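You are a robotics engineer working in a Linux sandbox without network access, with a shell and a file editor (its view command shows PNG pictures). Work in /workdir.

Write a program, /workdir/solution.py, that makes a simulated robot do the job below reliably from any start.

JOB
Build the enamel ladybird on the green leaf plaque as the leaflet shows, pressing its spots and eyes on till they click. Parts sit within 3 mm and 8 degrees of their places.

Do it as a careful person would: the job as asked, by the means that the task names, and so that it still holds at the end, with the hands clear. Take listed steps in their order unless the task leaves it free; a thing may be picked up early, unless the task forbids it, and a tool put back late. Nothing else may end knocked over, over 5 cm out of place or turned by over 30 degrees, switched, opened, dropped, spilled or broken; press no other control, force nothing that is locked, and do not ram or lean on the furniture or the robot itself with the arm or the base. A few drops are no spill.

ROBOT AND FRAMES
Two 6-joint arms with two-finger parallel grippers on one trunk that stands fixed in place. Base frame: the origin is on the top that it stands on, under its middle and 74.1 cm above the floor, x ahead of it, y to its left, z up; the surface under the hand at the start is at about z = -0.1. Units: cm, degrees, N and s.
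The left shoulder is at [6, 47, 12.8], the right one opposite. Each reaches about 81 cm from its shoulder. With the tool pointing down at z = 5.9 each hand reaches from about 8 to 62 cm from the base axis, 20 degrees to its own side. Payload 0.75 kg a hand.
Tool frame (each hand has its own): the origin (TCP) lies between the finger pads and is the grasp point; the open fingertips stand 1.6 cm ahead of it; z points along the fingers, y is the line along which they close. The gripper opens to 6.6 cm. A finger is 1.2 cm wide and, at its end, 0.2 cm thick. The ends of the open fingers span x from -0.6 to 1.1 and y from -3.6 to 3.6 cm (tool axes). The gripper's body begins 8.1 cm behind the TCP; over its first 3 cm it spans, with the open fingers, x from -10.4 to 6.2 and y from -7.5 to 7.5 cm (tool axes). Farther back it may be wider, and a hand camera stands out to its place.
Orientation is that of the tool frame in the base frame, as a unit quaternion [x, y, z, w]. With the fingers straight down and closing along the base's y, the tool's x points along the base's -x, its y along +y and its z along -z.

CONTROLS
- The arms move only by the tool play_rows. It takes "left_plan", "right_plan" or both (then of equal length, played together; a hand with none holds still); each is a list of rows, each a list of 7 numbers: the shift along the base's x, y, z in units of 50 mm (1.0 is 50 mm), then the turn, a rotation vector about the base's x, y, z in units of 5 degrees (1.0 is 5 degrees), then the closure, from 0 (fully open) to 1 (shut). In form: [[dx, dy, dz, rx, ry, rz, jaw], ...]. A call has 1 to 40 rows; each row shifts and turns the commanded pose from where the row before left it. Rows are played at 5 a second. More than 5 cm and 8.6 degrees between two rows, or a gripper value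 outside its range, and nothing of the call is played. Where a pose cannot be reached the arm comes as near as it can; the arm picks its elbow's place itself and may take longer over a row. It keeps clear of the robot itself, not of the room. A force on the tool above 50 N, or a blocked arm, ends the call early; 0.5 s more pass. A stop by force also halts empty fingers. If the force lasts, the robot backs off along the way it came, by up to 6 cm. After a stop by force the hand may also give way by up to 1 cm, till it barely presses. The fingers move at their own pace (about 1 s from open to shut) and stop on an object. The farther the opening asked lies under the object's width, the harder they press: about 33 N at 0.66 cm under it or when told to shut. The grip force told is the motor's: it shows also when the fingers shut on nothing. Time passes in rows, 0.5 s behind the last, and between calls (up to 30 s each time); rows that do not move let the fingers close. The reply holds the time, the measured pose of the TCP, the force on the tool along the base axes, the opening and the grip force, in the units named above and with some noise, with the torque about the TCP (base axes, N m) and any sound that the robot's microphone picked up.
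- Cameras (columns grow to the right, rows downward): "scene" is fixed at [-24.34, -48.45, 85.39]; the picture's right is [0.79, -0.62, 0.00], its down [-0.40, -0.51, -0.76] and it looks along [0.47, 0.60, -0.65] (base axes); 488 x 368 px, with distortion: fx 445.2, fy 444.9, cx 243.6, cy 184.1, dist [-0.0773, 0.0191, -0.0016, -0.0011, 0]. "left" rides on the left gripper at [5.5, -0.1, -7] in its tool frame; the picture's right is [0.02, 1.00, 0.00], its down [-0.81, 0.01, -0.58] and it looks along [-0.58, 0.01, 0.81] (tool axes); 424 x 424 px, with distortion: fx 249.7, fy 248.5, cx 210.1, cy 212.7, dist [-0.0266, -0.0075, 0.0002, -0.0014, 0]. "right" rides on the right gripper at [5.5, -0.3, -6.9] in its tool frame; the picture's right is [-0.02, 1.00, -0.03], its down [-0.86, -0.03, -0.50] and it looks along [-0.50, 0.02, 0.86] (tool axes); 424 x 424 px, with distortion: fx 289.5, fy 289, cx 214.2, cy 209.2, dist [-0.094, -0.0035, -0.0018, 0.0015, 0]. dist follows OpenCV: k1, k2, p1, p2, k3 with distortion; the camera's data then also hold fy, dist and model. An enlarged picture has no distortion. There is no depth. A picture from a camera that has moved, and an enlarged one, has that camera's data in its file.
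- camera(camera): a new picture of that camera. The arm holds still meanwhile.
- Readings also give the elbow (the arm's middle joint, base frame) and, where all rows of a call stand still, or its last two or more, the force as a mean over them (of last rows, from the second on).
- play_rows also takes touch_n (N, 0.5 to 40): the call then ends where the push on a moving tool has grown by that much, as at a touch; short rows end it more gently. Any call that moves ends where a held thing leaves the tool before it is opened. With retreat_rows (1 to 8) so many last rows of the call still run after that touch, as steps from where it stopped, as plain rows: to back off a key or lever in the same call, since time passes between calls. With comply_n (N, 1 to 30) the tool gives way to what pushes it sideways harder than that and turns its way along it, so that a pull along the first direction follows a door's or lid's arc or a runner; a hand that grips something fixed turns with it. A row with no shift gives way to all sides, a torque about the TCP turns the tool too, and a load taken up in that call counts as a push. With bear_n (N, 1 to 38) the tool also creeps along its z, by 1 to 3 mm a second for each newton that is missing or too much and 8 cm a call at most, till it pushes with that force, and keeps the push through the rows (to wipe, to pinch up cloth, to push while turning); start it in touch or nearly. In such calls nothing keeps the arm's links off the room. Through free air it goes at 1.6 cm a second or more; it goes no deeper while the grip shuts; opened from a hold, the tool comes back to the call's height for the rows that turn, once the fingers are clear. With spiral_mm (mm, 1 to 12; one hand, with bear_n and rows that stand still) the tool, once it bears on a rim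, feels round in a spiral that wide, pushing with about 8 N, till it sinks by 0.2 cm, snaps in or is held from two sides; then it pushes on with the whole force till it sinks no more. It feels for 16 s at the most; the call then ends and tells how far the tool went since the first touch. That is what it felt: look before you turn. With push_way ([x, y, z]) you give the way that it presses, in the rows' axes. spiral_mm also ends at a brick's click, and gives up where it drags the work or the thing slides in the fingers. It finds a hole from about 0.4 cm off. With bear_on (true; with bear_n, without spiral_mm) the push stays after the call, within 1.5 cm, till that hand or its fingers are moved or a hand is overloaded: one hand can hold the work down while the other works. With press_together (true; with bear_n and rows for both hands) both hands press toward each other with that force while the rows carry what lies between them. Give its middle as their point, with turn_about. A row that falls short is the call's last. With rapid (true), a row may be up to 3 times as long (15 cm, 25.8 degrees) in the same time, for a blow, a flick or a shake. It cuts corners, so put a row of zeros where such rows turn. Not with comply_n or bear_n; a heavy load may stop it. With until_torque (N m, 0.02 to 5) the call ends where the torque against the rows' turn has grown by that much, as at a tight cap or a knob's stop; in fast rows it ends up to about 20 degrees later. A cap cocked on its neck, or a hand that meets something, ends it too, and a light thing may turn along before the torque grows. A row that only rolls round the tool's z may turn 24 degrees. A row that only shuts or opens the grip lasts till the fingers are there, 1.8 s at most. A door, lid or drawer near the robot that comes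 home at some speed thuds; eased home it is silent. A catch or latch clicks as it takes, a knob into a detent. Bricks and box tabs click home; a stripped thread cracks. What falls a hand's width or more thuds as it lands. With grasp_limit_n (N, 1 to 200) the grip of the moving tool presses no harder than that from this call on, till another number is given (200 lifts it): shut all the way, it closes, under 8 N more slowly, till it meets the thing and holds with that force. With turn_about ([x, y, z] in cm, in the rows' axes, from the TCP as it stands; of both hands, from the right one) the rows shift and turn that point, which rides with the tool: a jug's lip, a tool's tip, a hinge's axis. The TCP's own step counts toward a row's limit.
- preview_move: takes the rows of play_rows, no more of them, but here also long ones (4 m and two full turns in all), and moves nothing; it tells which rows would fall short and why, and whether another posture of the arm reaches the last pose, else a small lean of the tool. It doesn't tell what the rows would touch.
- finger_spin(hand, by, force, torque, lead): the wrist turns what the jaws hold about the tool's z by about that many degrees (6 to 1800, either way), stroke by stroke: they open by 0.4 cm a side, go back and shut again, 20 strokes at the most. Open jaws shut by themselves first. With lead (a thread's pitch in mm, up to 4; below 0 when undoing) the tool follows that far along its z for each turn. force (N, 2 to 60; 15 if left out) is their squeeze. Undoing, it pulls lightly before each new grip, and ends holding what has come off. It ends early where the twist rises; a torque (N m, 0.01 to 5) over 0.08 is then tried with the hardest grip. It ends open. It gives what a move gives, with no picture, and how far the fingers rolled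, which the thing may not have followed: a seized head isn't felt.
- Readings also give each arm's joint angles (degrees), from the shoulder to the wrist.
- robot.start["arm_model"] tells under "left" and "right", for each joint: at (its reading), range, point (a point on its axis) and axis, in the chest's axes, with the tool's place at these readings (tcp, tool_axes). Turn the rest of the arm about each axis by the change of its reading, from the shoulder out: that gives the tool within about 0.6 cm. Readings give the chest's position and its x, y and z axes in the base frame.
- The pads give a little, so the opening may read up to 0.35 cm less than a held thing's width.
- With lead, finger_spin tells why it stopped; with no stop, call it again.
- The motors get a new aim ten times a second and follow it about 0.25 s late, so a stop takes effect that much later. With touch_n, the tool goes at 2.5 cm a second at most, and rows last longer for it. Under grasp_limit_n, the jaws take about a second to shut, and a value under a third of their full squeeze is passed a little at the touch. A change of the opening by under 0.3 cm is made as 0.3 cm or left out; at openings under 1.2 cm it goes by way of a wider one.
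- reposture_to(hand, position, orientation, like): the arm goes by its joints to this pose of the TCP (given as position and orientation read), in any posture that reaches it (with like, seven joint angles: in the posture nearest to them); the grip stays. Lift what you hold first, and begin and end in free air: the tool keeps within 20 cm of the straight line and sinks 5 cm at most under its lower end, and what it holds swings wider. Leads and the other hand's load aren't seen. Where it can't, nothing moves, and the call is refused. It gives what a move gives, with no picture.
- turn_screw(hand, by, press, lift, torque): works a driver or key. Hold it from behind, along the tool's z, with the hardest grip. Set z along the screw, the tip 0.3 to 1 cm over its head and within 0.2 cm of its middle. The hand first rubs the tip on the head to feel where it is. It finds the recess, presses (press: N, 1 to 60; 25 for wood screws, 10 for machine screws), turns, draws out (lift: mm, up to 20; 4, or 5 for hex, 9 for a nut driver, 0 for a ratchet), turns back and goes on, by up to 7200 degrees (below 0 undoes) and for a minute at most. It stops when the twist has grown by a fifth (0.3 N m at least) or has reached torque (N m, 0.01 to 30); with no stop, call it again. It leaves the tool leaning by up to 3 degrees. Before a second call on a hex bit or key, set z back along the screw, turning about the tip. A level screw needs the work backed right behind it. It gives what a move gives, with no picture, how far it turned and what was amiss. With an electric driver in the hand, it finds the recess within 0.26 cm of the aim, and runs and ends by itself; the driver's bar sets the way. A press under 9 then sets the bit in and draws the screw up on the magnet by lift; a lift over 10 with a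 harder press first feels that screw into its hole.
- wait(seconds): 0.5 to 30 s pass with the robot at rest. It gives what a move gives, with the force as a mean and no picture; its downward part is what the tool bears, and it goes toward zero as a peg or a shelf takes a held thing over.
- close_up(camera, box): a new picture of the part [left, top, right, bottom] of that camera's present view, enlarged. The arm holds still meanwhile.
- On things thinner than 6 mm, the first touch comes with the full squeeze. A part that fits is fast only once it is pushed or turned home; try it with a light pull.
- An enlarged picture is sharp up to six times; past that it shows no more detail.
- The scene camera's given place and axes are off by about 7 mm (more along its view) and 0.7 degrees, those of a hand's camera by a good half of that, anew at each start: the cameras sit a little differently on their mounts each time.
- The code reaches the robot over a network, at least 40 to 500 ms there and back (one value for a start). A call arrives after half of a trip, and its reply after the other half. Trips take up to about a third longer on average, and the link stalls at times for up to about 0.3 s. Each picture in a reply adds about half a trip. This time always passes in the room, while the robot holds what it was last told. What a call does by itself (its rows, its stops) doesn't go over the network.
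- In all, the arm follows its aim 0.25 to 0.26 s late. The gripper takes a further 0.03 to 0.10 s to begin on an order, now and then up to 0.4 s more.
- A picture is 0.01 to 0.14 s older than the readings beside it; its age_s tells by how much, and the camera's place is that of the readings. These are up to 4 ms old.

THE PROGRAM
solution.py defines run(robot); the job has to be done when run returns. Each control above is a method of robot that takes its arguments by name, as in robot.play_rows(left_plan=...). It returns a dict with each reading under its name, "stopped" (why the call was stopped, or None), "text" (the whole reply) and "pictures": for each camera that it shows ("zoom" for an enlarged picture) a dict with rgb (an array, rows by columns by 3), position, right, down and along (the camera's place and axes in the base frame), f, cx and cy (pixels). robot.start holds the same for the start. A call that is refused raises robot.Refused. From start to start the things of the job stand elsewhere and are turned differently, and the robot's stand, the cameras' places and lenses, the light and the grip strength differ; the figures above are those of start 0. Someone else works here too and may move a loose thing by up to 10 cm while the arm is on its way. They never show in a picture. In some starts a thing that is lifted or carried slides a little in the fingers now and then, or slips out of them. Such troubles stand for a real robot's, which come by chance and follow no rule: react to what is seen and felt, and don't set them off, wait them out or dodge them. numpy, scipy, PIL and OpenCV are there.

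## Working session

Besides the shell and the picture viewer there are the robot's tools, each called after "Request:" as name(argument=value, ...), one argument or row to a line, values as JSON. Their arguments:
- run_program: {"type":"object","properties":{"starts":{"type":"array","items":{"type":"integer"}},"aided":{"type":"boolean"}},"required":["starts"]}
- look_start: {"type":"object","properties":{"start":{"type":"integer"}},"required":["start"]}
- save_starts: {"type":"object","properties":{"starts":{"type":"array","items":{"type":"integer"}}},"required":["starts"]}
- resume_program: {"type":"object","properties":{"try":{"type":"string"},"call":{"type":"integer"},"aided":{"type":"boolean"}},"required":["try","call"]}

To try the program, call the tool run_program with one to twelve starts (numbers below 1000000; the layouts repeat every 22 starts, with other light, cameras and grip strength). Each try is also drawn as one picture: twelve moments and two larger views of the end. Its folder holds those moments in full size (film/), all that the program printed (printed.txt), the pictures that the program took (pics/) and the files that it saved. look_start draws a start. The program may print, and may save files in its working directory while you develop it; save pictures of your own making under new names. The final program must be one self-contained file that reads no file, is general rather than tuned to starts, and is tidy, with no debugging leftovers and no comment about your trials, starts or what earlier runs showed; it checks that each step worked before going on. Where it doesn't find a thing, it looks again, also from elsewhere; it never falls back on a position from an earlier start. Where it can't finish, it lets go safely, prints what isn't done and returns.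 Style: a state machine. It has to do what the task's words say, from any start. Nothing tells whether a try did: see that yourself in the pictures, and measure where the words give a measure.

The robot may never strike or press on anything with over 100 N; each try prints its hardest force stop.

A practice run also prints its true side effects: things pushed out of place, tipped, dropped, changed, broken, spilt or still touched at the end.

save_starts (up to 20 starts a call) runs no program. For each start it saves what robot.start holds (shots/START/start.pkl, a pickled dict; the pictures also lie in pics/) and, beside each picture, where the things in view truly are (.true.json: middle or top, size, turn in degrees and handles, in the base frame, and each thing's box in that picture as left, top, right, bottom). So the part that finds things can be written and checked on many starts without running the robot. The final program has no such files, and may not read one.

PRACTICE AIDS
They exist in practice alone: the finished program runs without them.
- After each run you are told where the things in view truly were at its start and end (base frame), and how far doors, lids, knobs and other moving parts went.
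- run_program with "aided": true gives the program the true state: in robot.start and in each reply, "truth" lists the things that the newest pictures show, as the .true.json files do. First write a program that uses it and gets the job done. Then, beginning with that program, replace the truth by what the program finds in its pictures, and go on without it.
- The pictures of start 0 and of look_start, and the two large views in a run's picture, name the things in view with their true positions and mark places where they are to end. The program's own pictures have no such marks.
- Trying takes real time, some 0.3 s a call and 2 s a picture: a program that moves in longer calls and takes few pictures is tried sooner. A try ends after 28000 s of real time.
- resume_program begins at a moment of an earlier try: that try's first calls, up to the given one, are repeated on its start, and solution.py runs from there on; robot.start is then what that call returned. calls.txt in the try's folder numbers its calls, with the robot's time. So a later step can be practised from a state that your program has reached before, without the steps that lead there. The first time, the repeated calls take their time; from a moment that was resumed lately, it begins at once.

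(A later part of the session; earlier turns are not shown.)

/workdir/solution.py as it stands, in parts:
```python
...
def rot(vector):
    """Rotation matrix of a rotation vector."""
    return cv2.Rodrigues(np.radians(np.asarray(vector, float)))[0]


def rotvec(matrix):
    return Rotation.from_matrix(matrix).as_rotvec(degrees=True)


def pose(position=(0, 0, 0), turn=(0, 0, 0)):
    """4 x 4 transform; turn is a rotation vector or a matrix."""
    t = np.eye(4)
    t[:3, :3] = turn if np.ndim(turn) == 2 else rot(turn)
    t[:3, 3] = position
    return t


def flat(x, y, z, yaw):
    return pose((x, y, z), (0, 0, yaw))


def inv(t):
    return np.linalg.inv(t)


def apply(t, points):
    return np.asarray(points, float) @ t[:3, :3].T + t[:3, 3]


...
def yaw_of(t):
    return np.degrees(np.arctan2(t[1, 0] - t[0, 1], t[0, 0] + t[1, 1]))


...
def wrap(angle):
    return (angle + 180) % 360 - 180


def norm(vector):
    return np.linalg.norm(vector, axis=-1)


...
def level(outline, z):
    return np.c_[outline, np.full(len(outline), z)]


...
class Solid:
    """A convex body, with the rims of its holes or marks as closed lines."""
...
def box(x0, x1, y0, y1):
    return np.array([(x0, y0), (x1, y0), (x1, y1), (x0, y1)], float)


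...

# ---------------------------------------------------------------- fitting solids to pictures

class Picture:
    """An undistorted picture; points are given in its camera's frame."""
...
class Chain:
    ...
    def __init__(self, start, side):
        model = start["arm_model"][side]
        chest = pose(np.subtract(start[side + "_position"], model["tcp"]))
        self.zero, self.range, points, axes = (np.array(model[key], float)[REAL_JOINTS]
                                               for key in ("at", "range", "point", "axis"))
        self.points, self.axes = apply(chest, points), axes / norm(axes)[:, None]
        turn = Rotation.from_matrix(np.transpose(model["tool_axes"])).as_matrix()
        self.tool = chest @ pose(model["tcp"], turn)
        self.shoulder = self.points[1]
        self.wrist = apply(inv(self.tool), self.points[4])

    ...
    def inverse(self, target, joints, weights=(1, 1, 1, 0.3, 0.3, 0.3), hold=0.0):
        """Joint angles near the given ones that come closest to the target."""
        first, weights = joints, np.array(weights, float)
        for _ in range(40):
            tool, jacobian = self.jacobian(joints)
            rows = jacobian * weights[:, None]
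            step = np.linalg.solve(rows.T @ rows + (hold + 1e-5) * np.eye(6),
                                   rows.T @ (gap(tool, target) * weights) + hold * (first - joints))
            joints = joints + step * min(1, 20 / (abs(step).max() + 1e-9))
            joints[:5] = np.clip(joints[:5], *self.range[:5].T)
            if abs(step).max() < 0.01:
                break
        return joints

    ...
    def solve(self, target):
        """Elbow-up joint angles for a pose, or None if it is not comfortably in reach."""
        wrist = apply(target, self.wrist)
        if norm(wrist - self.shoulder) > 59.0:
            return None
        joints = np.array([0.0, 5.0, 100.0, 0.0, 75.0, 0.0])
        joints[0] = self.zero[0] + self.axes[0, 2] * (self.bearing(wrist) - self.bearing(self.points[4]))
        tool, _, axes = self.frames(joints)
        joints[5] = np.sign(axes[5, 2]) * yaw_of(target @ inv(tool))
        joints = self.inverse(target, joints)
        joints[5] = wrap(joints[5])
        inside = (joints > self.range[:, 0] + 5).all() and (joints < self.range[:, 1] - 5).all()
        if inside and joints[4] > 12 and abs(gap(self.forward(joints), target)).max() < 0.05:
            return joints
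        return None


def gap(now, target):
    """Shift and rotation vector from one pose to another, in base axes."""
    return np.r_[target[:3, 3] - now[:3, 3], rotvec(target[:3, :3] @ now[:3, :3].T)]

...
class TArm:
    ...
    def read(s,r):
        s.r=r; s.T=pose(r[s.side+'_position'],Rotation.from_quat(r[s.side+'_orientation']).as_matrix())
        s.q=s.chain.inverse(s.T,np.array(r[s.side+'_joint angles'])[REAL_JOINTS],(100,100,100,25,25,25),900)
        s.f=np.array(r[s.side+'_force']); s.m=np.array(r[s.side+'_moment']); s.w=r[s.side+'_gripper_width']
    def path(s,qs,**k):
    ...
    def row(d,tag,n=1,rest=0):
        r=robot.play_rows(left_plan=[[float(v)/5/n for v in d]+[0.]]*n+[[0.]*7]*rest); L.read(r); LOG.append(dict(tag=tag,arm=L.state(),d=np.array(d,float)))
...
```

View /workdir/view/m1.png

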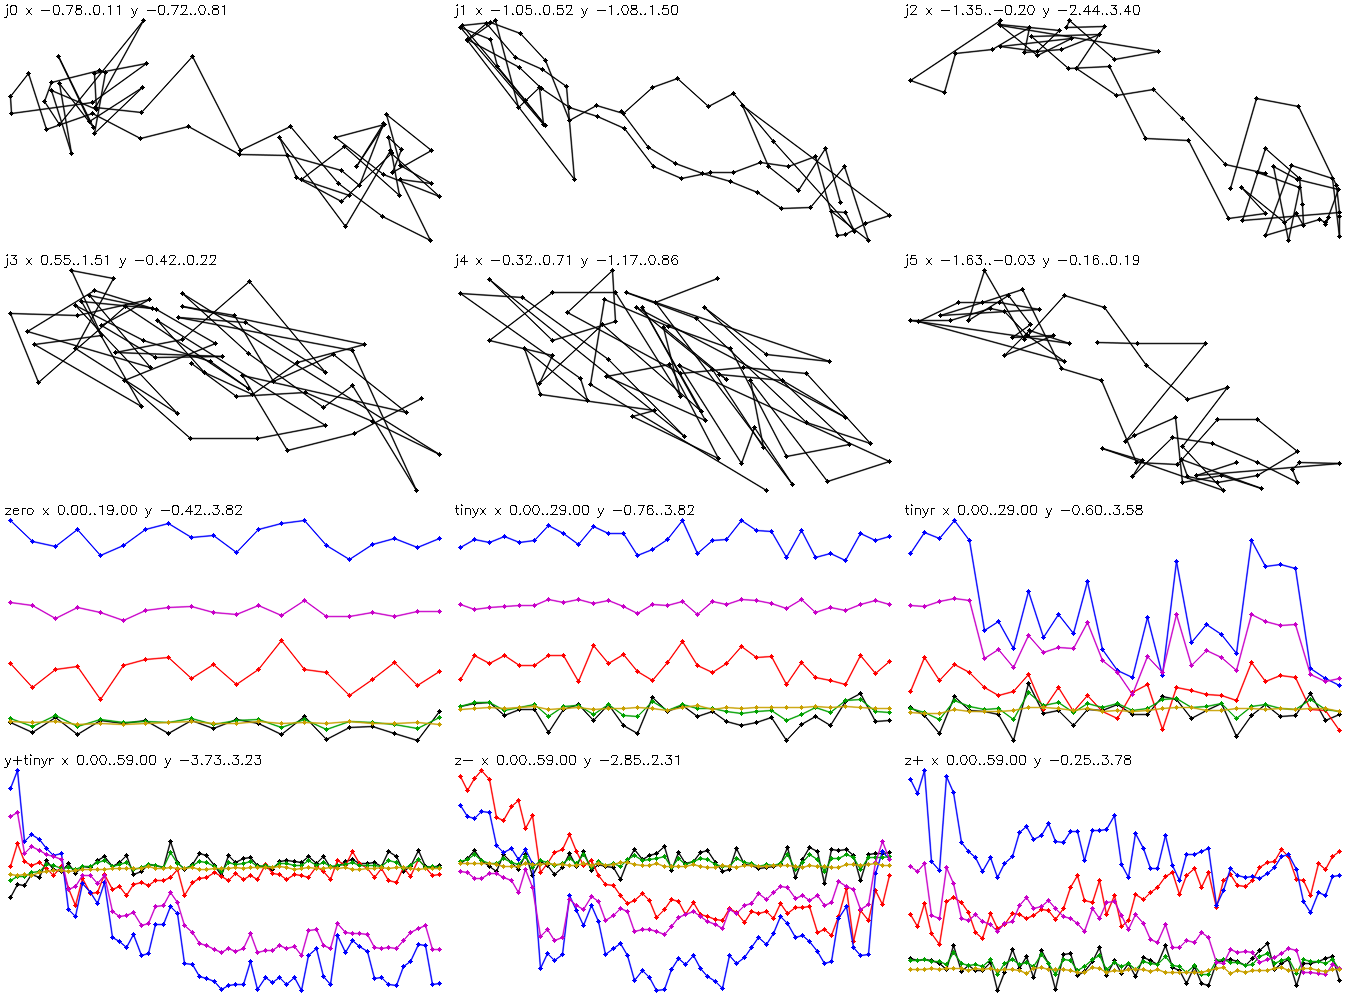

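```bash
cd /workdir; cat > src/40_arm.py <<'EOF'

# ---------------------------------------------------------------- the arms
# Hand frame: origin between the fingertips' ends, z toward the wrist, camera on the -x side.

TOOL_TO_HAND = pose((0.23, 0, 1.9), np.diag([-1.0, 1.0, -1.0]))
HAND_TO_TOOL = inv(TOOL_TO_HAND)
REAL_JOINTS = [0, 1, 3, 4, 5, 6]
FRICTION = np.array([0.32, 0.6, 0.36, 0.2, 0.2, 0.45])      # lead of a joint's aim before it moves
STIFFNESS = np.array([43, 265, 227, 78, 37, 10.4]) * 1.745   # N cm per degree
FULL_OPENING = 6.63


def gap(now, target):
    """Shift and rotation vector from one pose to another, in base axes."""
    return np.r_[target[:3, 3] - now[:3, 3], rotvec(target[:3, :3] @ now[:3, :3].T)]


def moved(t, by):
    """A pose shifted, and turned about its own origin, in base axes."""
    return pose(t[:3, 3] + by[:3], rot(by[3:]) @ t[:3, :3])


def raised(t, height):
    return pose((0, 0, height)) @ t


def finger_solids(opening, length=3.0):
    fingers = []
    for side in (1, -1):
        inner = opening / 2 + 0.06
        fingers.append(Solid(np.vstack([
            level(box(-0.467 - 0.282 * z, 0.467 + 0.153 * z, side * (inner + 0.015 * z),
                      side * (inner + 0.167 + 0.247 * z)), z) for z in (0, length)])))
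    return fingers


class Chain:
    """One arm's kinematics, from joint angles to the hand frame and back."""

    def __init__(self, start, side):
        model = start["arm_model"][side]
        chest = pose(np.subtract(start[side + "_position"], model["tcp"]))
        self.zero, self.range, points, axes = (np.array(model[key], float)[REAL_JOINTS]
                                               for key in ("at", "range", "point", "axis"))
        self.points, self.axes = apply(chest, points), axes / norm(axes)[:, None]
        turn = Rotation.from_matrix(np.transpose(model["tool_axes"])).as_matrix()
        self.hand = chest @ pose(model["tcp"], turn) @ TOOL_TO_HAND
        self.shoulder = self.points[1]
        self.wrist = apply(inv(self.hand), self.points[4])

    def jacobian(self, joints):
        """The hand's pose, and its shift and turn per degree of each joint."""
        t, points, axes = np.eye(4), [], []
        for point, axis, angle in zip(self.points, self.axes, joints - self.zero):
            points.append(t[:3, :3] @ point + t[:3, 3])
            axes.append(t[:3, :3] @ axis)
            turn = rot(axis * angle)
            t = t @ pose(point - turn @ point, turn)
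        t = t @ self.hand
        return t, np.vstack([np.radians(np.cross(axes, t[:3, 3] - points)).T, np.transpose(axes)])

    def forward(self, joints):
        return self.jacobian(joints)[0]

    def inverse(self, target, joints, weights=(1, 1, 1, 0.3, 0.3, 0.3), hold=0.0):
        """Joint angles near the given ones that come closest to the target."""
        first, weights = joints, np.array(weights, float)
        for _ in range(30):
            hand, jacobian = self.jacobian(joints)
            rows = jacobian * weights[:, None]
            step = np.linalg.solve(rows.T @ rows + (hold + 1e-5) * np.eye(6),
                                   rows.T @ (gap(hand, target) * weights) + hold * (first - joints))
            joints = joints + step * min(1, 20 / (abs(step).max() + 1e-9))
            joints[:5] = np.clip(joints[:5], *self.range[:5].T)
            if abs(step).max() < 0.01:
                break
        return joints

    def bearing(self, point):
        return np.degrees(np.arctan2(*(point - self.shoulder)[1::-1]))

    def solve(self, target):
        """Elbow-up joint angles for a pose, or None if it is not comfortably in reach."""
        wrist = apply(target, self.wrist)
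        if norm(wrist - self.shoulder) > 58.5:
            return None
        joints = np.array([0.0, 5.0, 100.0, 0.0, 75.0, 0.0])
        joints[0] = self.zero[0] + self.axes[0, 2] * (self.bearing(wrist) - self.bearing(self.points[4]))
        hand, jacobian = self.jacobian(joints)
        joints[5] = np.sign(jacobian[5, 5]) * yaw_of(target @ inv(hand))
        joints = self.inverse(target, joints)
        joints[5] = wrap(joints[5])
        inside = (joints > self.range[:, 0] + 9).all() and (joints < self.range[:, 1] - 9).all()
        if inside and joints[4] > 15 and abs(gap(self.forward(joints), target)).max() < 0.05:
            return joints
        return None


class Arm:
    """An arm with its camera. Poses are true ones, as far as it has been calibrated."""

    def __init__(self, robot, side):
        self.robot, self.side = robot, side
        self.chain = Chain(robot.start, side)
        self.offsets = np.zeros(6)      # true joint angles minus read ones
        self.lead = np.zeros(6)         # the joints' aims minus their angles, within friction
        self.jaw = 0.0
        self.read(robot.start)
        self.told_mount = inv(self.hand) @ Picture(robot.start["pictures"][side]).told
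        self.mount = self.told_mount

    def read(self, reply):
        told = pose(reply[self.side + "_position"],
                    Rotation.from_quat(reply[self.side + "_orientation"]).as_matrix())
        rounded = np.array(reply[self.side + "_joint angles"], float)[REAL_JOINTS]
        self.angles = self.chain.inverse(told @ TOOL_TO_HAND, rounded, (100, 100, 100, 25, 25, 25), 900)
        self.opening = reply[self.side + "_gripper_width"]
        self.force = np.array(reply[self.side + "_force"], float)
        self.reply = reply

    @property
    def joints(self):
        return self.angles + self.offsets

    @property
    def hand(self):
        return self.chain.forward(self.joints)

    @property
    def camera(self):
        return self.hand @ self.mount

    def play(self, steps, **options):
        """Plays rows given as shifts (cm) and turns (degrees) of the tool."""
        rows = [[float(v) / 5 for v in step] + [self.jaw] for step in steps]
        for first in range(0, len(rows), 40):
            self.read(self.robot.play_rows(**{self.side + "_plan": rows[first:first + 40]}, **options))
            if self.reply["stopped"]:
                return False
        return True

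    def play_aims(self, aims, **options):
        """Moves the joints' aims through these angles, the first being the present ones."""
        tools = [self.chain.forward(aim) @ HAND_TO_TOOL for aim in aims]
        return self.play([gap(a, b) for a, b in zip(tools, tools[1:])], **options)

    def open_to(self, opening):
        self.jaw = float(np.clip(1 - opening / FULL_OPENING, 0, 1))
        self.play(np.zeros((3, 6)))

    def follow(self, path, turn=True):
        """Leads the hand through nearby poses, a row each, aiming ahead for the friction.

        Rows that turn are less exact than those that only shift, so fine moves do not turn.
        """
        begin, joints, lead = self.joints, self.joints, self.lead
        steps = []
        for target in path:
            hand, jacobian = self.chain.jacobian(joints)
            wanted, back = gap(hand, target), np.linalg.inv(jacobian)
            step, went = np.zeros(6), np.zeros(6)
            for _ in range(150):
                miss = (wanted - jacobian @ went) * [1, 1, 1, turn, turn, turn]
                step += 0.6 * (miss - np.clip(miss, -SETTLED, SETTLED))
                ahead = lead + back @ step
                went = ahead - np.clip(ahead, -FRICTION, FRICTION)
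            joints, lead = joints + went, ahead - went
            steps.append(gap(hand @ HAND_TO_TOOL, moved(hand, step) @ HAND_TO_TOOL) if turn else step)
        done = self.play(steps)
        self.lead = np.clip(lead + joints - self.joints, -FRICTION, FRICTION)
        return done

    def slide(self, target, pace=1.0, turn=True):
        """A straight move, pace cm a row."""
        hand = self.hand
        way = gap(hand, target)
        count = int(max(norm(way[:3]) / pace, norm(way[3:]) / 4)) + 1
        return self.follow([moved(hand, way * (k + 1) / count) for k in range(count)], turn)

    def settle(self, target, within=0.1, tries=12):
        for _ in range(tries):
            if norm(gap(self.hand, target)[:3]) < within:
                return True
            self.slide(target, turn=False)
        return False

    def swing(self, joints):
        """A move through free air: round the shoulder's axis, with height and reach changing evenly."""
        def polar(angles):
            return np.r_[norm(self.chain.forward(angles)[:2, 3] - self.chain.shoulder[:2]),
                         self.chain.forward(angles)[2, 3]]

        begin = self.joints
        ends = polar(begin), polar(joints)
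        count = int(max(abs(joints - begin) / [3, 3, 4, 4, 4, 4.5])) + 1
        aims = [self.angles + self.lead]
        ahead = FRICTION * np.sign(joints - begin)
        for share in np.linspace(0, 1, count + 1)[1:]:
            angles = begin + share * (joints - begin)
            hand = self.chain.forward(angles)
            reach, hand[2, 3] = ends[0] + share * (ends[1] - ends[0])
            outward = hand[:2, 3] - self.chain.shoulder[:2]
            hand[:2, 3] += outward * (reach / norm(outward) - 1)
            aims.append(self.chain.inverse(hand, angles) - self.offsets
                        + self.lead + share * (ahead - self.lead))
        self.lead = ahead
        return self.play_aims(aims + aims[-1:])

    def look(self, points=None, margin=1.15):
        """A picture of the whole view, or enlarged around these points."""
        low, high = np.zeros(2), np.full(2, 424.0)
        if points is not None:
            data = self.robot.start["pictures"][self.side]
            seen = apply(inv(self.camera), points)
            xy = np.clip(seen[:, :2] / np.maximum(seen[:, 2:], 1), -1.1, 1.1)
            r2 = (xy ** 2).sum(1, keepdims=True)
            xy *= 1 + data["dist"][0] * r2 + data["dist"][1] * r2 ** 2
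            pixels = np.clip(xy * data["f"] + [data["cx"], data["cy"]], low, high)
            side = np.clip(np.ptp(pixels, axis=0).max() * margin, high[0] / 5.5, high[0])
            low = np.clip((pixels.max(0) + pixels.min(0) - side) / 2, 0, high - side)
            high = low + side
        reply = self.robot.close_up(camera=self.side, box=[float(v) for v in (*low, *high)])
        picture = Picture(reply["pictures"]["zoom"])
        self.angles = self.chain.inverse(picture.told @ inv(self.told_mount), self.angles)
        picture.camera, picture.angles = self.camera, self.angles
        picture.fingers = (finger_solids(self.opening, 8.0), inv(self.mount), 0.12)
        return picture


SETTLED = np.array([0.012, 0.012, 0.02, 0.1, 0.1, 0.1])

EOF
cat > dev/base2.py <<'EOF'
import pickle,time
np.set_printoptions(precision=3,suppress=True,linewidth=170)
LOG=[]
def save(robot):
    pickle.dump({'start':dict(robot.start),'log':LOG},open('log.pkl','wb'))
EOF
cat src/*.py dev/base2.py > solution.py; cat >> solution.py <<'EOF'
def run(robot):
    L=Arm(robot,'left'); R=Arm(robot,'right')
    R.swing(R.chain.solve(flat(25,-33,15,0)))
    rng=np.random.default_rng(0)
    for k in range(8):
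        T=flat(rng.uniform(22,42),rng.uniform(8,24),8,rng.uniform(-120,100))
        L.swing(L.chain.solve(raised(T,2.5))); e0=gap(L.hand,raised(T,2.5))
        L.slide(raised(T,0.7),0.4); e1=gap(L.hand,raised(T,.7))
        print('arrive',e0,e1)
        E=[]
        for i in range(40):
            e=-gap(L.hand,T)[:3]; E.append(e)
            if e[2]<-0.25: break
            lat=norm(e[:2])
            z=e[2]-0.08 if (lat<0.05 or e[2]<0) else max(e[2]-0.08,min(e[2],0.15))
            L.follow([raised(T,z)],False)
        E=np.array(E); print(len(E),' '.join(f'{norm(e[:2])*100:.0f}@{e[2]*100:.0f}' for e in E), gap(L.hand,T)[3:])
        H=L.hand; L.slide(raised(H,0.5),0.1,turn=k%2==0); print('lift',gap(H,L.hand)); L.slide(raised(H,2),0.3,turn=k%2==0); print('lift',gap(H,L.hand))
    L.open_to(0); print(L.reply['text'])
    for mode in ('joint','bear'):
        T=flat(11,9,3,0); L.swing(L.chain.solve(raised(T,5))); L.slide(raised(T,-1.5))
        L.play([[0,0,-.15,0,0,0]]*25,touch_n=4); print(L.reply['stopped'],L.hand[:3,3],L.force); H=L.hand
        if mode=='joint':
            J=L.chain.jacobian(L.joints)[1]; a=L.angles.copy(); d=-np.degrees(J[2])/STIFFNESS; print(d*30)
            for f in range(0,35,5):
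                L.play_aims([a+d*f,a+d*(f+2.5),a+d*(f+5),a+d*(f+5),a+d*(f+5)]); print(f+5,gap(H,L.hand),L.force,L.angles-a)
            L.play_aims([a+d*f for f in range(35,-1,-5)]); print(0,gap(H,L.hand),L.force)
        else:
            for f in (10,20,30):
                L.play(np.zeros((10,6)),bear_n=f,bear_on=True); print(f,gap(H,L.hand),L.force)
            print(L.reply['text'])
        L.slide(raised(T,5)); L.slide(raised(T,5))
EOF
```

```text
(no output)
```

Request:
run_program(
  starts=[7],
  aided=true,
)

```text
start 7: the program ran to its end; ended at 216 s after 143 calls; force stops 0; side effects: none; picture: runs/009_start7/film.png
truly, at the start (base frame, cm): leaf plaque middle [35.5, 18.5, 1.5], turned -114.0 degrees; ladybird leg middle [38.9, 50.8, 0.1], turned 4.0 degrees; ladybird leg middle [39.0, 45.2, 0.1], turned -31.0 degrees; ladybird leg middle [37.5, 39.2, 0.1], turned -11.0 degrees; ladybird leg middle [48.6, 45.7, 0.1], turned -7.0 degrees; ladybird leg middle [58.0, 41.7, 0.1], turned -3.0 degrees; ladybird leg middle [47.5, 39.7, 0.1], turned -23.0 degrees; ladybird feeler middle [33.3, 34.7, 0.1], turned -24.0 degrees; ladybird feeler middle [52.5, 33.0, 0.1], turned 21.0 degrees; right wing case middle [22.8, 2.1, 0.2], turned 89.0 degrees; left wing case middle [25.5, -10.9, 0.2], turned 75.0 degrees; ladybird collar middle [44.4, -3.0, 0.2], turned -87.0 degrees; ladybird head middle [34.9, -17.2, 0.2], turned -98.0 degrees; ladybird spot middle [42.7, -17.2, 0.3], turned 43.0 degrees; ladybird spot middle [20.2, 36.1, 0.3], turned 80.0 degrees; ladybird spot middle [35.5, -1.9, 0.3], turned 67.0 degrees
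truly, at the end (base frame, cm): leaf plaque middle [35.5, 18.5, 1.5], turned -114.0 degrees; ladybird leg middle [38.9, 50.8, 0.1], turned 4.0 degrees; ladybird leg middle [39.0, 45.2, 0.1], turned -31.0 degrees; ladybird leg middle [37.5, 39.2, 0.1], turned -11.0 degrees; ladybird leg middle [48.6, 45.7, 0.1], turned -7.0 degrees; ladybird leg middle [58.0, 41.7, 0.1], turned -3.0 degrees; ladybird leg middle [47.5, 39.7, 0.1], turned -23.0 degrees; ladybird feeler middle [33.3, 34.7, 0.1], turned -24.0 degrees; ladybird feeler middle [52.5, 33.0, 0.1], turned 21.0 degrees; right wing case middle [22.8, 2.1, 0.2], turned 89.0 degrees; left wing case middle [25.5, -10.9, 0.2], turned 75.0 degrees; ladybird collar middle [44.4, -3.0, 0.2], turned -87.0 degrees; ladybird head middle [34.9, -17.2, 0.2], turned -98.0 degrees; ladybird spot middle [42.7, -17.2, 0.3], turned 43.0 degrees; ladybird spot middle [20.2, 36.1, 0.3], turned 80.0 degrees; ladybird spot middle [35.5, -1.9, 0.3], turned 67.0 degrees
0.49, 42.8]
left joints allow a turn about the tool's z of: [250.0, -90.0]
chest position: [0.01, 0.02, 12.78]
chest axes: [[1.0, 0.0, 0.0], [0.0, 1.0, 0.0], [0.0, 0.0, 1.0]]
stopped in row 20 (left hand): the force on the tool changed by as much as was asked; the commanded pose now lies on the row's line, as far along as the tool got [11.056  8.935 -0.816] [ 0.4 -4.8  1.9]
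[ 0.     2.491  1.786 -0.023 -0.017  0.   ]
5 [ 0.008  0.     0.    -0.001 -0.004  0.004] [ 1.4 -4.3  5.6] [-0.01   0.001 -0.001 -0.005 -0.001 -0.003]
10 [ 0.008  0.     0.    -0.001 -0.004  0.004] [ 1.2 -4.3  9.7] [-0.01   0.001 -0.001 -0.005 -0.001 -0.003]
15 [ 0.017 -0.008 -0.009 -0.124 -0.021  0.01 ] [ 1.  -4.6 14. ] [-0.021 -0.047  0.097 -0.006 -0.176 -0.007]
20 [ 0.017 -0.007 -0.016 -0.119 -0.02   0.01 ] [ 0.4 -1.2 17.5] [-0.021 -0.036  0.098 -0.006 -0.183 -0.007]
25 [ 0.025 -0.007 -0.016 -0.12  -0.024  0.014] [-0.1  0.9 22.2] [-0.031 -0.035  0.096 -0.011 -0.183 -0.01 ]
30 [ 0.025 -0.007 -0.016 -0.12  -0.024  0.014] [ 1.4 -2.2 26.1] [-0.031 -0.035  0.096 -0.011 -0.183 -0.01 ]
35 [ 0.033 -0.007 -0.016 -0.12  -0.029  0.018] [-0.2 -3.4 28.2] [-0.041 -0.034  0.095 -0.016 -0.184 -0.013]
0 [-0.025  0.18   0.011  0.404  0.146  0.12 ] [-1.8  5.4  0.8]
stopped in row 19 (left hand): the force on the tool changed by as much as was asked; the commanded pose now lies on the row's line, as far along as the tool got [11.03   8.937 -0.791] [ 0.4 -4.3  2.6]
10 [-0.001 -0.    -0.003 -0.215 -0.021  0.004] [-0.9  3.5 13.5]
20 [ 0.005 -0.009 -0.016 -0.356 -0.055 -0.051] [-1.4 11.3 21.5]
30 [ 0.005 -0.017 -0.015 -0.365 -0.056 -0.052] [-2.9 15.7 32.9]
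t: 212.8
left_position: [11.26, 8.94, 1.1]
left_orientation: [0.005, 1.0, -0.003, 0.003]
left_force: [-2.9, 15.7, 32.9]
left_mean force: [-2.23, 15.13, 33.41]
left_still pressing with: 30
left_moment: [0.22, 0.27, 0.01]
left_gripper_width: 0.0
left_grip_force: 21.9
left_joint angles: [82.3, 17.6, 0.0, 110.6, -0.3, 51.5, 81.9]
left_elbow: [8.01, 32.38, 39.59]
right_position: [25.2, -33.06, 17.13]
right_orientation: [0.002, 1.0, 0.001, 0.004]
right_force: [1.6, 0.5, 0.1]
right_mean force: [1.46, 0.12, 0.44]
right_moment: [-0.02, 0.11, 0.03]
right_gripper_width: 6.59
right_grip_force: 0.0
right_joint angles: [36.1, -22.3, 0.0, 123.2, -0.1, 78.7, 36.4]
right_elbow: [1.3, -50.49, 42.8]
left joints allow a turn about the tool's z of: [250.0, -90.0]
chest position: [0.01, 0.02, 12.78]
chest axes: [[1.0, 0.0, 0.0001], [0.0, 1.0, 0.0001], [-0.0001, -0.0001, 1.0]]
```

```bash
cd /workdir; grep -v '^right\|^chest' runs/009*/printed.txt | head -54
```

```text
arrive [ 0.224 -0.041  0.681 -0.342 -1.486  0.425] [-0.243 -0.144 -0.225 -0.172  0.177 -0.605]
17 28@92 7@87 6@81 8@71 6@67 21@45 18@29 5@22 7@11 2@8 15@10 3@10 9@7 4@1 2@-7 3@-16 3@-25 [-0.783 -0.287 -0.637]
lift [-0.1    0.082  0.295  0.448  0.407  0.   ]
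lift [-0.029 -0.002  1.92   0.286  0.277  0.01 ]
arrive [-0.05   0.125 -0.886 -1.698 -2.061  0.105] [-0.067 -0.016 -0.213 -0.247 -0.012 -0.297]
8 7@91 4@80 2@68 5@53 6@34 5@13 8@-18 1@-29 [-0.364 -0.107 -0.196]
lift [-0.106  0.238  0.264  0.986  0.61   0.011]
lift [ 0.03   0.001  1.854  1.107  0.683 -0.037]
arrive [ 0.211  0.115  0.397 -0.193 -2.492  0.149] [-0.224  0.048 -0.196  0.006  0.392 -0.074]
14 23@90 10@84 5@80 1@75 3@71 5@65 3@61 0@53 1@40 1@29 4@14 4@-0 2@-13 2@-25 [ 0.799  1.159 -0.004]
lift [-0.194  0.195  0.344  0.499 -0.001  0.142]
lift [-0.015 -0.129  2.04  -0.121 -0.231  0.205]
arrive [ 0.125  0.06  -0.047 -0.509 -3.224  0.027] [-0.234  0.022 -0.138  0.06   0.321 -0.086]
14 24@84 13@78 8@74 5@66 12@62 10@45 11@33 11@18 11@11 6@3 7@5 4@-3 4@-19 4@-35 [ 0.369  1.363 -0.057]
lift [-0.202  0.137  0.256  0.503  0.719  0.019]
lift [ 0.062 -0.07   2.081  0.866  1.176  0.037]
arrive [-0.087  0.008  0.02  -2.732 -2.338 -0.002] [-0.111  0.079  0.134 -0.041 -0.052 -0.   ]
12 14@57 9@43 5@39 1@38 0@25 6@19 5@11 6@9 5@6 9@-7 8@-9 8@-35 [0.176 0.143 0.023]
lift [-0.139  0.118  0.389  0.278  0.295 -0.108]
lift [ 0.172  0.06   2.129  0.345  0.067 -0.124]
arrive [-0.195  0.279 -1.374  2.005 -0.609  0.386] [-0.059 -0.06   0.13   0.01   0.077 -0.384]
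9 8@57 6@28 6@7 6@7 9@-4 1@-16 19@-15 1@-19 1@-26 [-0.53  -0.279 -0.429]
lift [-0.155  0.219  0.277  0.828  0.621  0.001]
lift [ 0.091 -0.105  2.061  0.913  0.697  0.003]
arrive [ 0.008  0.132  0.183 -0.871 -2.512 -0.357] [-0.273  0.038 -0.236  0.125  0.388 -0.158]
14 28@94 7@97 2@86 7@83 3@77 8@66 4@59 3@47 7@29 6@10 8@9 9@-1 13@-17 5@-28 [0.226 0.497 0.082]
lift [ 0.082 -0.028  0.493  0.087 -0.065 -0.133]
lift [ 0.097 -0.06   1.963  0.138 -0.038 -0.003]
arrive [-0.047  0.345 -0.621 -2.677 -0.47   0.092] [-0.146 -0.076 -0.117 -0.317  0.082 -0.   ]
7 16@82 16@71 11@52 9@26 3@7 10@-13 14@-35 [ 0.271  0.466 -0.23 ]
lift [-0.08   0.126  0.383  0.736  0.456 -0.009]
lift [ 0.024 -0.064  1.945  1.213  0.784  0.104]
t: 172.9
left_position: [24.57, 18.78, 11.61]
left_orientation: [-0.198, 0.98, 0.008, -0.003]
left_force: [-0.8, 1.8, -5.1]
left_mean force: [-0.42, 1.5, -4.96]
left_moment: [-0.11, -0.09, 0.0]
left_gripper_width: 0.0
left_grip_force: 21.7
left_joint angles: [56.6, 0.6, 0.0, 111.2, 0.0, 69.2, 79.4]
left_elbow: [9.5, 41.72, 42.7]
left joints allow a turn about the tool's z of: [250.0, -90.0]
stopped in row 20 (left hand): the force on the tool changed by as much as was asked; the commanded pose now lies on the row's line, as far along as the tool got [11.056  8.935 -0.816] [ 0.4 -4.8  1.9]
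[ 0.     2.491  1.786 -0.023 -0.017  0.   ]
5 [ 0.008  0.     0.    -0.001 -0.004  0.004] [ 1.4 -4.3  5.6] [-0.01   0.001 -0.001 -0.005 -0.001 -0.003]
10 [ 0.008  0.     0.    -0.001 -0.004  0.004] [ 1.2 -4.3  9.7] [-0.01   0.001 -0.001 -0.005 -0.001 -0.003]
15 [ 0.017 -0.008 -0.009 -0.124 -0.021  0.01 ] [ 1.  -4.6 14. ] [-0.021 -0.047  0.097 -0.006 -0.176 -0.007]
20 [ 0.017 -0.007 -0.016 -0.119 -0.02   0.01 ] [ 0.4 -1.2 17.5] [-0.021 -0.036  0.098 -0.006 -0.183 -0.007]
25 [ 0.025 -0.007 -0.016 -0.12  -0.024  0.014] [-0.1  0.9 22.2] [-0.031 -0.035  0.096 -0.011 -0.183 -0.01 ]
30 [ 0.025 -0.007 -0.016 -0.12  -0.024  0.014] [ 1.4 -2.2 26.1] [-0.031 -0.035  0.096 -0.011 -0.183 -0.01 ]
35 [ 0.033 -0.007 -0.016 -0.12  -0.029  0.018] [-0.2 -3.4 28.2] [-0.041 -0.034  0.095 -0.016 -0.184 -0.013]
0 [-0.025  0.18   0.011  0.404  0.146  0.12 ] [-1.8  5.4  0.8]
stopped in row 19 (left hand): the force on the tool changed by as much as was asked; the commanded pose now lies on the row's line, as far along as the tool got [11.03   8.937 -0.791] [ 0.4 -4.3  2.6]
```

```bash
cd /workdir && ls && wc -l src/*.py dev/*.py && cat src/10_geometry.py src/20_kit.py
```

```text
dev
pics
runs
shots
solution.py
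src
start0
view
  148 src/10_geometry.py
   67 src/20_kit.py
  178 src/30_vision.py
  231 src/40_arm.py
   35 dev/base0.py
   32 dev/base1.py
    5 dev/base2.py
   16 dev/cal1.py
   31 dev/cal2.py
   49 dev/fit_finger.py
   53 dev/fit_parts.py
   35 dev/fit_plaque.py
   28 dev/lib.py
   17 dev/montage.py
   14 dev/outl.py
   14 dev/ramp.py
    6 dev/ramp2.py
   11 dev/ramp3.py
   20 dev/ramp4.py
   17 dev/rect0.py
   13 dev/rect1.py
   49 dev/shapefit.py
    9 dev/show.py
 1078 total
import cv2
import numpy as np
from scipy.optimize import least_squares
from scipy.spatial import ConvexHull
from scipy.spatial.transform import Rotation


# ---------------------------------------------------------------- poses (cm, degrees)

def rot(vector):
    """Rotation matrix of a rotation vector."""
    return cv2.Rodrigues(np.radians(np.asarray(vector, float)))[0]


def rotvec(matrix):
    return Rotation.from_matrix(matrix).as_rotvec(degrees=True)


def pose(position=(0, 0, 0), turn=(0, 0, 0)):
    """4 x 4 transform; turn is a rotation vector or a matrix."""
    t = np.eye(4)
    t[:3, :3] = turn if np.ndim(turn) == 2 else rot(turn)
    t[:3, 3] = position
    return t


def flat(x, y, z, yaw):
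    return pose((x, y, z), (0, 0, yaw))


def inv(t):
    return np.linalg.inv(t)


def apply(t, points):
    return np.asarray(points, float) @ t[:3, :3].T + t[:3, 3]


def scaling(size):
    return np.diag([size, size, size, 1.0])


def yaw_of(t):
    return np.degrees(np.arctan2(t[1, 0] - t[0, 1], t[0, 0] + t[1, 1]))


def tilt_of(t):
    return np.degrees(np.arccos(np.clip(t[2, 2], -1, 1)))


def wrap(angle):
    return (angle + 180) % 360 - 180


def norm(vector):
    return np.linalg.norm(vector, axis=-1)


def circle(x, y, radius, count=24):
    a = np.arange(count) * 2 * np.pi / count
    return np.c_[x + radius * np.cos(a), y + radius * np.sin(a)]


def level(outline, z):
    return np.c_[outline, np.full(len(outline), z)]


# ---------------------------------------------------------------- solids

class Solid:
    """A convex body, with the rims of its holes or marks as closed lines."""

    def __init__(self, points, rims=()):
        self.points = np.vstack([points, *rims])
        hull = ConvexHull(points)
        self.planes = np.unique(hull.equations.round(5), axis=0)
        self.centre = (points.max(0) + points.min(0)) / 2
        self.radius = norm(points - self.centre).max()
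        ends, faces = [], []
        for i, others in enumerate(hull.neighbors):
            for k, j in enumerate(others):
                if i < j and hull.equations[i, :3] @ hull.equations[j, :3] < 0.99999:
                    ends.append(np.delete(hull.simplices[i], k))
                    faces.append(hull.equations[[i, j]])
        sharp = [a[:3] @ b[:3] < 0.45 for a, b in faces]
        first = len(points)
        for rim in rims:
            face = self.planes[np.argmax(self.planes @ np.append(rim.mean(0), 1))]
            for k in range(len(rim)):
                ends.append((first + k, first + (k + 1) % len(rim)))
                faces.append((face, face))
                sharp.append(True)
            first += len(rim)
        self.ends, self.faces, self.sharp = np.array(ends), np.array(faces), np.array(sharp)

    def edges(self, eye):
        """Index pairs of the outline and the sharp edges that face the eye."""
        facing = (self.faces @ np.append(eye, 1) > 0).sum(1)
        return self.ends[(facing == 1) | ((facing == 2) & self.sharp)]

    def hides(self, points, eye, margin):
        """Which of the points this body, grown by the margin, hides from the eye."""
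        rays = eye - points
        off = norm(np.cross(self.centre - points, rays)) / norm(rays)
        near = np.flatnonzero(off < self.radius + 2 * abs(margin))
        height = points[near] @ self.planes[:, :3].T + self.planes[:, 3] - margin
        slope = rays[near] @ self.planes[:, :3].T + 1e-12
        cut = -height / slope
        enter = np.where(slope < 0, cut, 0).max(1, initial=0)
        leave = np.where(slope > 0, cut, 1).min(1, initial=1)
        hidden = np.zeros(len(points), bool)
        hidden[near] = enter < leave
        return hidden

    def distance(self, points):
        """About how far the points lie outside the body."""
        return (points @ self.planes[:, :3].T + self.planes[:, 3]).max(1)


def inset(outline, by):
    """A convex outline moved inward."""
    along = np.roll(outline, -1, 0) - outline
    normal = along[:, ::-1] * [-1, 1] / norm(along)[:, None]
    normal *= np.sign(normal[0] @ (outline.mean(0) - outline[0]))
    before = np.roll(normal, 1, 0)
    return outline + by * (normal + before) / (1 + (normal * before).sum(1))[:, None]


def prism(outline, low, high, bevel=0.0, rims=()):
    outline = np.asarray(outline, float)
    layers = [level(outline, low), level(outline, high - bevel)]
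    if bevel:
        layers.append(level(inset(outline, bevel), high))
    return Solid(np.vstack(layers), rims)


def lathe(x, y, profile, count=24, rims=()):
    """A turned body from (radius, z) pairs."""
    return Solid(np.vstack([level(circle(x, y, r, count), z) for r, z in profile]), rims)


def box(x0, x1, y0, y1):
    return np.array([(x0, y0), (x1, y0), (x1, y1), (x0, y1)], float)


def mirrored(half):
    return np.vstack([half, np.multiply(half, [1, -1])[::-1]])


# ---------------------------------------------------------------- the kit at its nominal size
# Plaque frame: origin on the table under its middle, x toward the ladybird's head.

LEAF_TOP, BODY_TOP, PIN_TOP = 0.9, 2.0, 3.7
SHELL_TOP = BODY_TOP + 1.1
LEG_PINS = [(0.4, 4.0, 62), (-2.6, 4.4, 90), (-5.8, 3.6, 120)]
FEELER_PIN = (7.05, 1.4, 28)
WING_PINS = [(-0.4, 1.9), (-3.9, 2.4), (-7.2, 1.65)]
COLLAR_PIN, HEAD_PIN = (3.05, 2.0), (5.5, 1.3)


def plaque_solids():
    def pin(x, y, low, high):
        return lathe(x, y, [(0.295, low), (0.295, high - 0.17), (0.182, high)], 16,
                     [level(circle(x, y, 0.182, 16), high)])

    a = np.radians(np.arange(0, 360, 10))
    leaf = np.c_[12.95 * np.cos(a), 11.15 * np.sin(a) * (1 - 0.1 * np.cos(a))]
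    body = mirrored([(5.976, 1.783), (3.783, 2.686), (-4.05, 3.053), (-8.179, 1.742)])
    solids = [prism(leaf, 0.24, LEAF_TOP, 0.02), prism(body, LEAF_TOP, 1.97)]
    for side in (1, -1):
        for x, y, heading in LEG_PINS + [FEELER_PIN]:
            solids.append(pin(x, side * y, LEAF_TOP, 1.88))
            for edge in (1, -1):
                guide = level(box(1.83, 2.77, 0.437 * edge, 0.702 * edge), 0)
                guide = apply(flat(x, side * y, 0, side * heading), guide)
                solids.append(prism(guide[:, :2], LEAF_TOP, 1.3))
        solids += [pin(x, side * y, 1.97, PIN_TOP) for x, y in WING_PINS + [HEAD_PIN]]
        solids.append(pin(COLLAR_PIN[0], side * COLLAR_PIN[1], 1.97, 3.0))
    return solids


def plate(outline, holes, thickness):
    return prism(outline, 0, thickness, rims=[level(circle(x, y, 0.345), thickness) for x, y in holes])


def limb_solids(length, foot):
    """Ring about the origin, shaft along x, round foot."""
    return [plate(circle(0, 0, 0.74, 32), [(0, 0)], 0.98),
            prism(box(0.67, length - foot + 0.08, -0.31, 0.31), 0, 0.95),
            prism(circle(length, 0, foot, 32), 0, 0.91, 0.02)]


def wing_solids(side):
    a = np.linspace(np.arccos(4.37 / 6.785), np.pi - 0.016, 28)
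    outline = np.vstack([(1.94, 0.09), np.c_[6.785 * np.cos(a) - 2.43, 5.565 * np.sin(a)]])
    return [plate(outline * [1, side], [(x, side * y) for x, y in WING_PINS], 1.07)]


def collar_solids():
    outline = mirrored([(2.124, 4.16), (3.245, 3.676), (4.026, 2.845)])
    return [plate(outline, mirrored([COLLAR_PIN]), 1.02)]


def head_solids():
    a = np.radians(np.linspace(-90, 90, 25))
    return [plate(np.c_[4.213 + 3.772 * np.cos(a), 2.792 * np.sin(a)], mirrored([HEAD_PIN]), 1.05)]


def cap_solids(profile):
    radius, top = profile[-1]
    return [lathe(0, 0, profile, 32, [level(circle(0, 0, radius, 32), top)])]


PLAQUE = plaque_solids()
```

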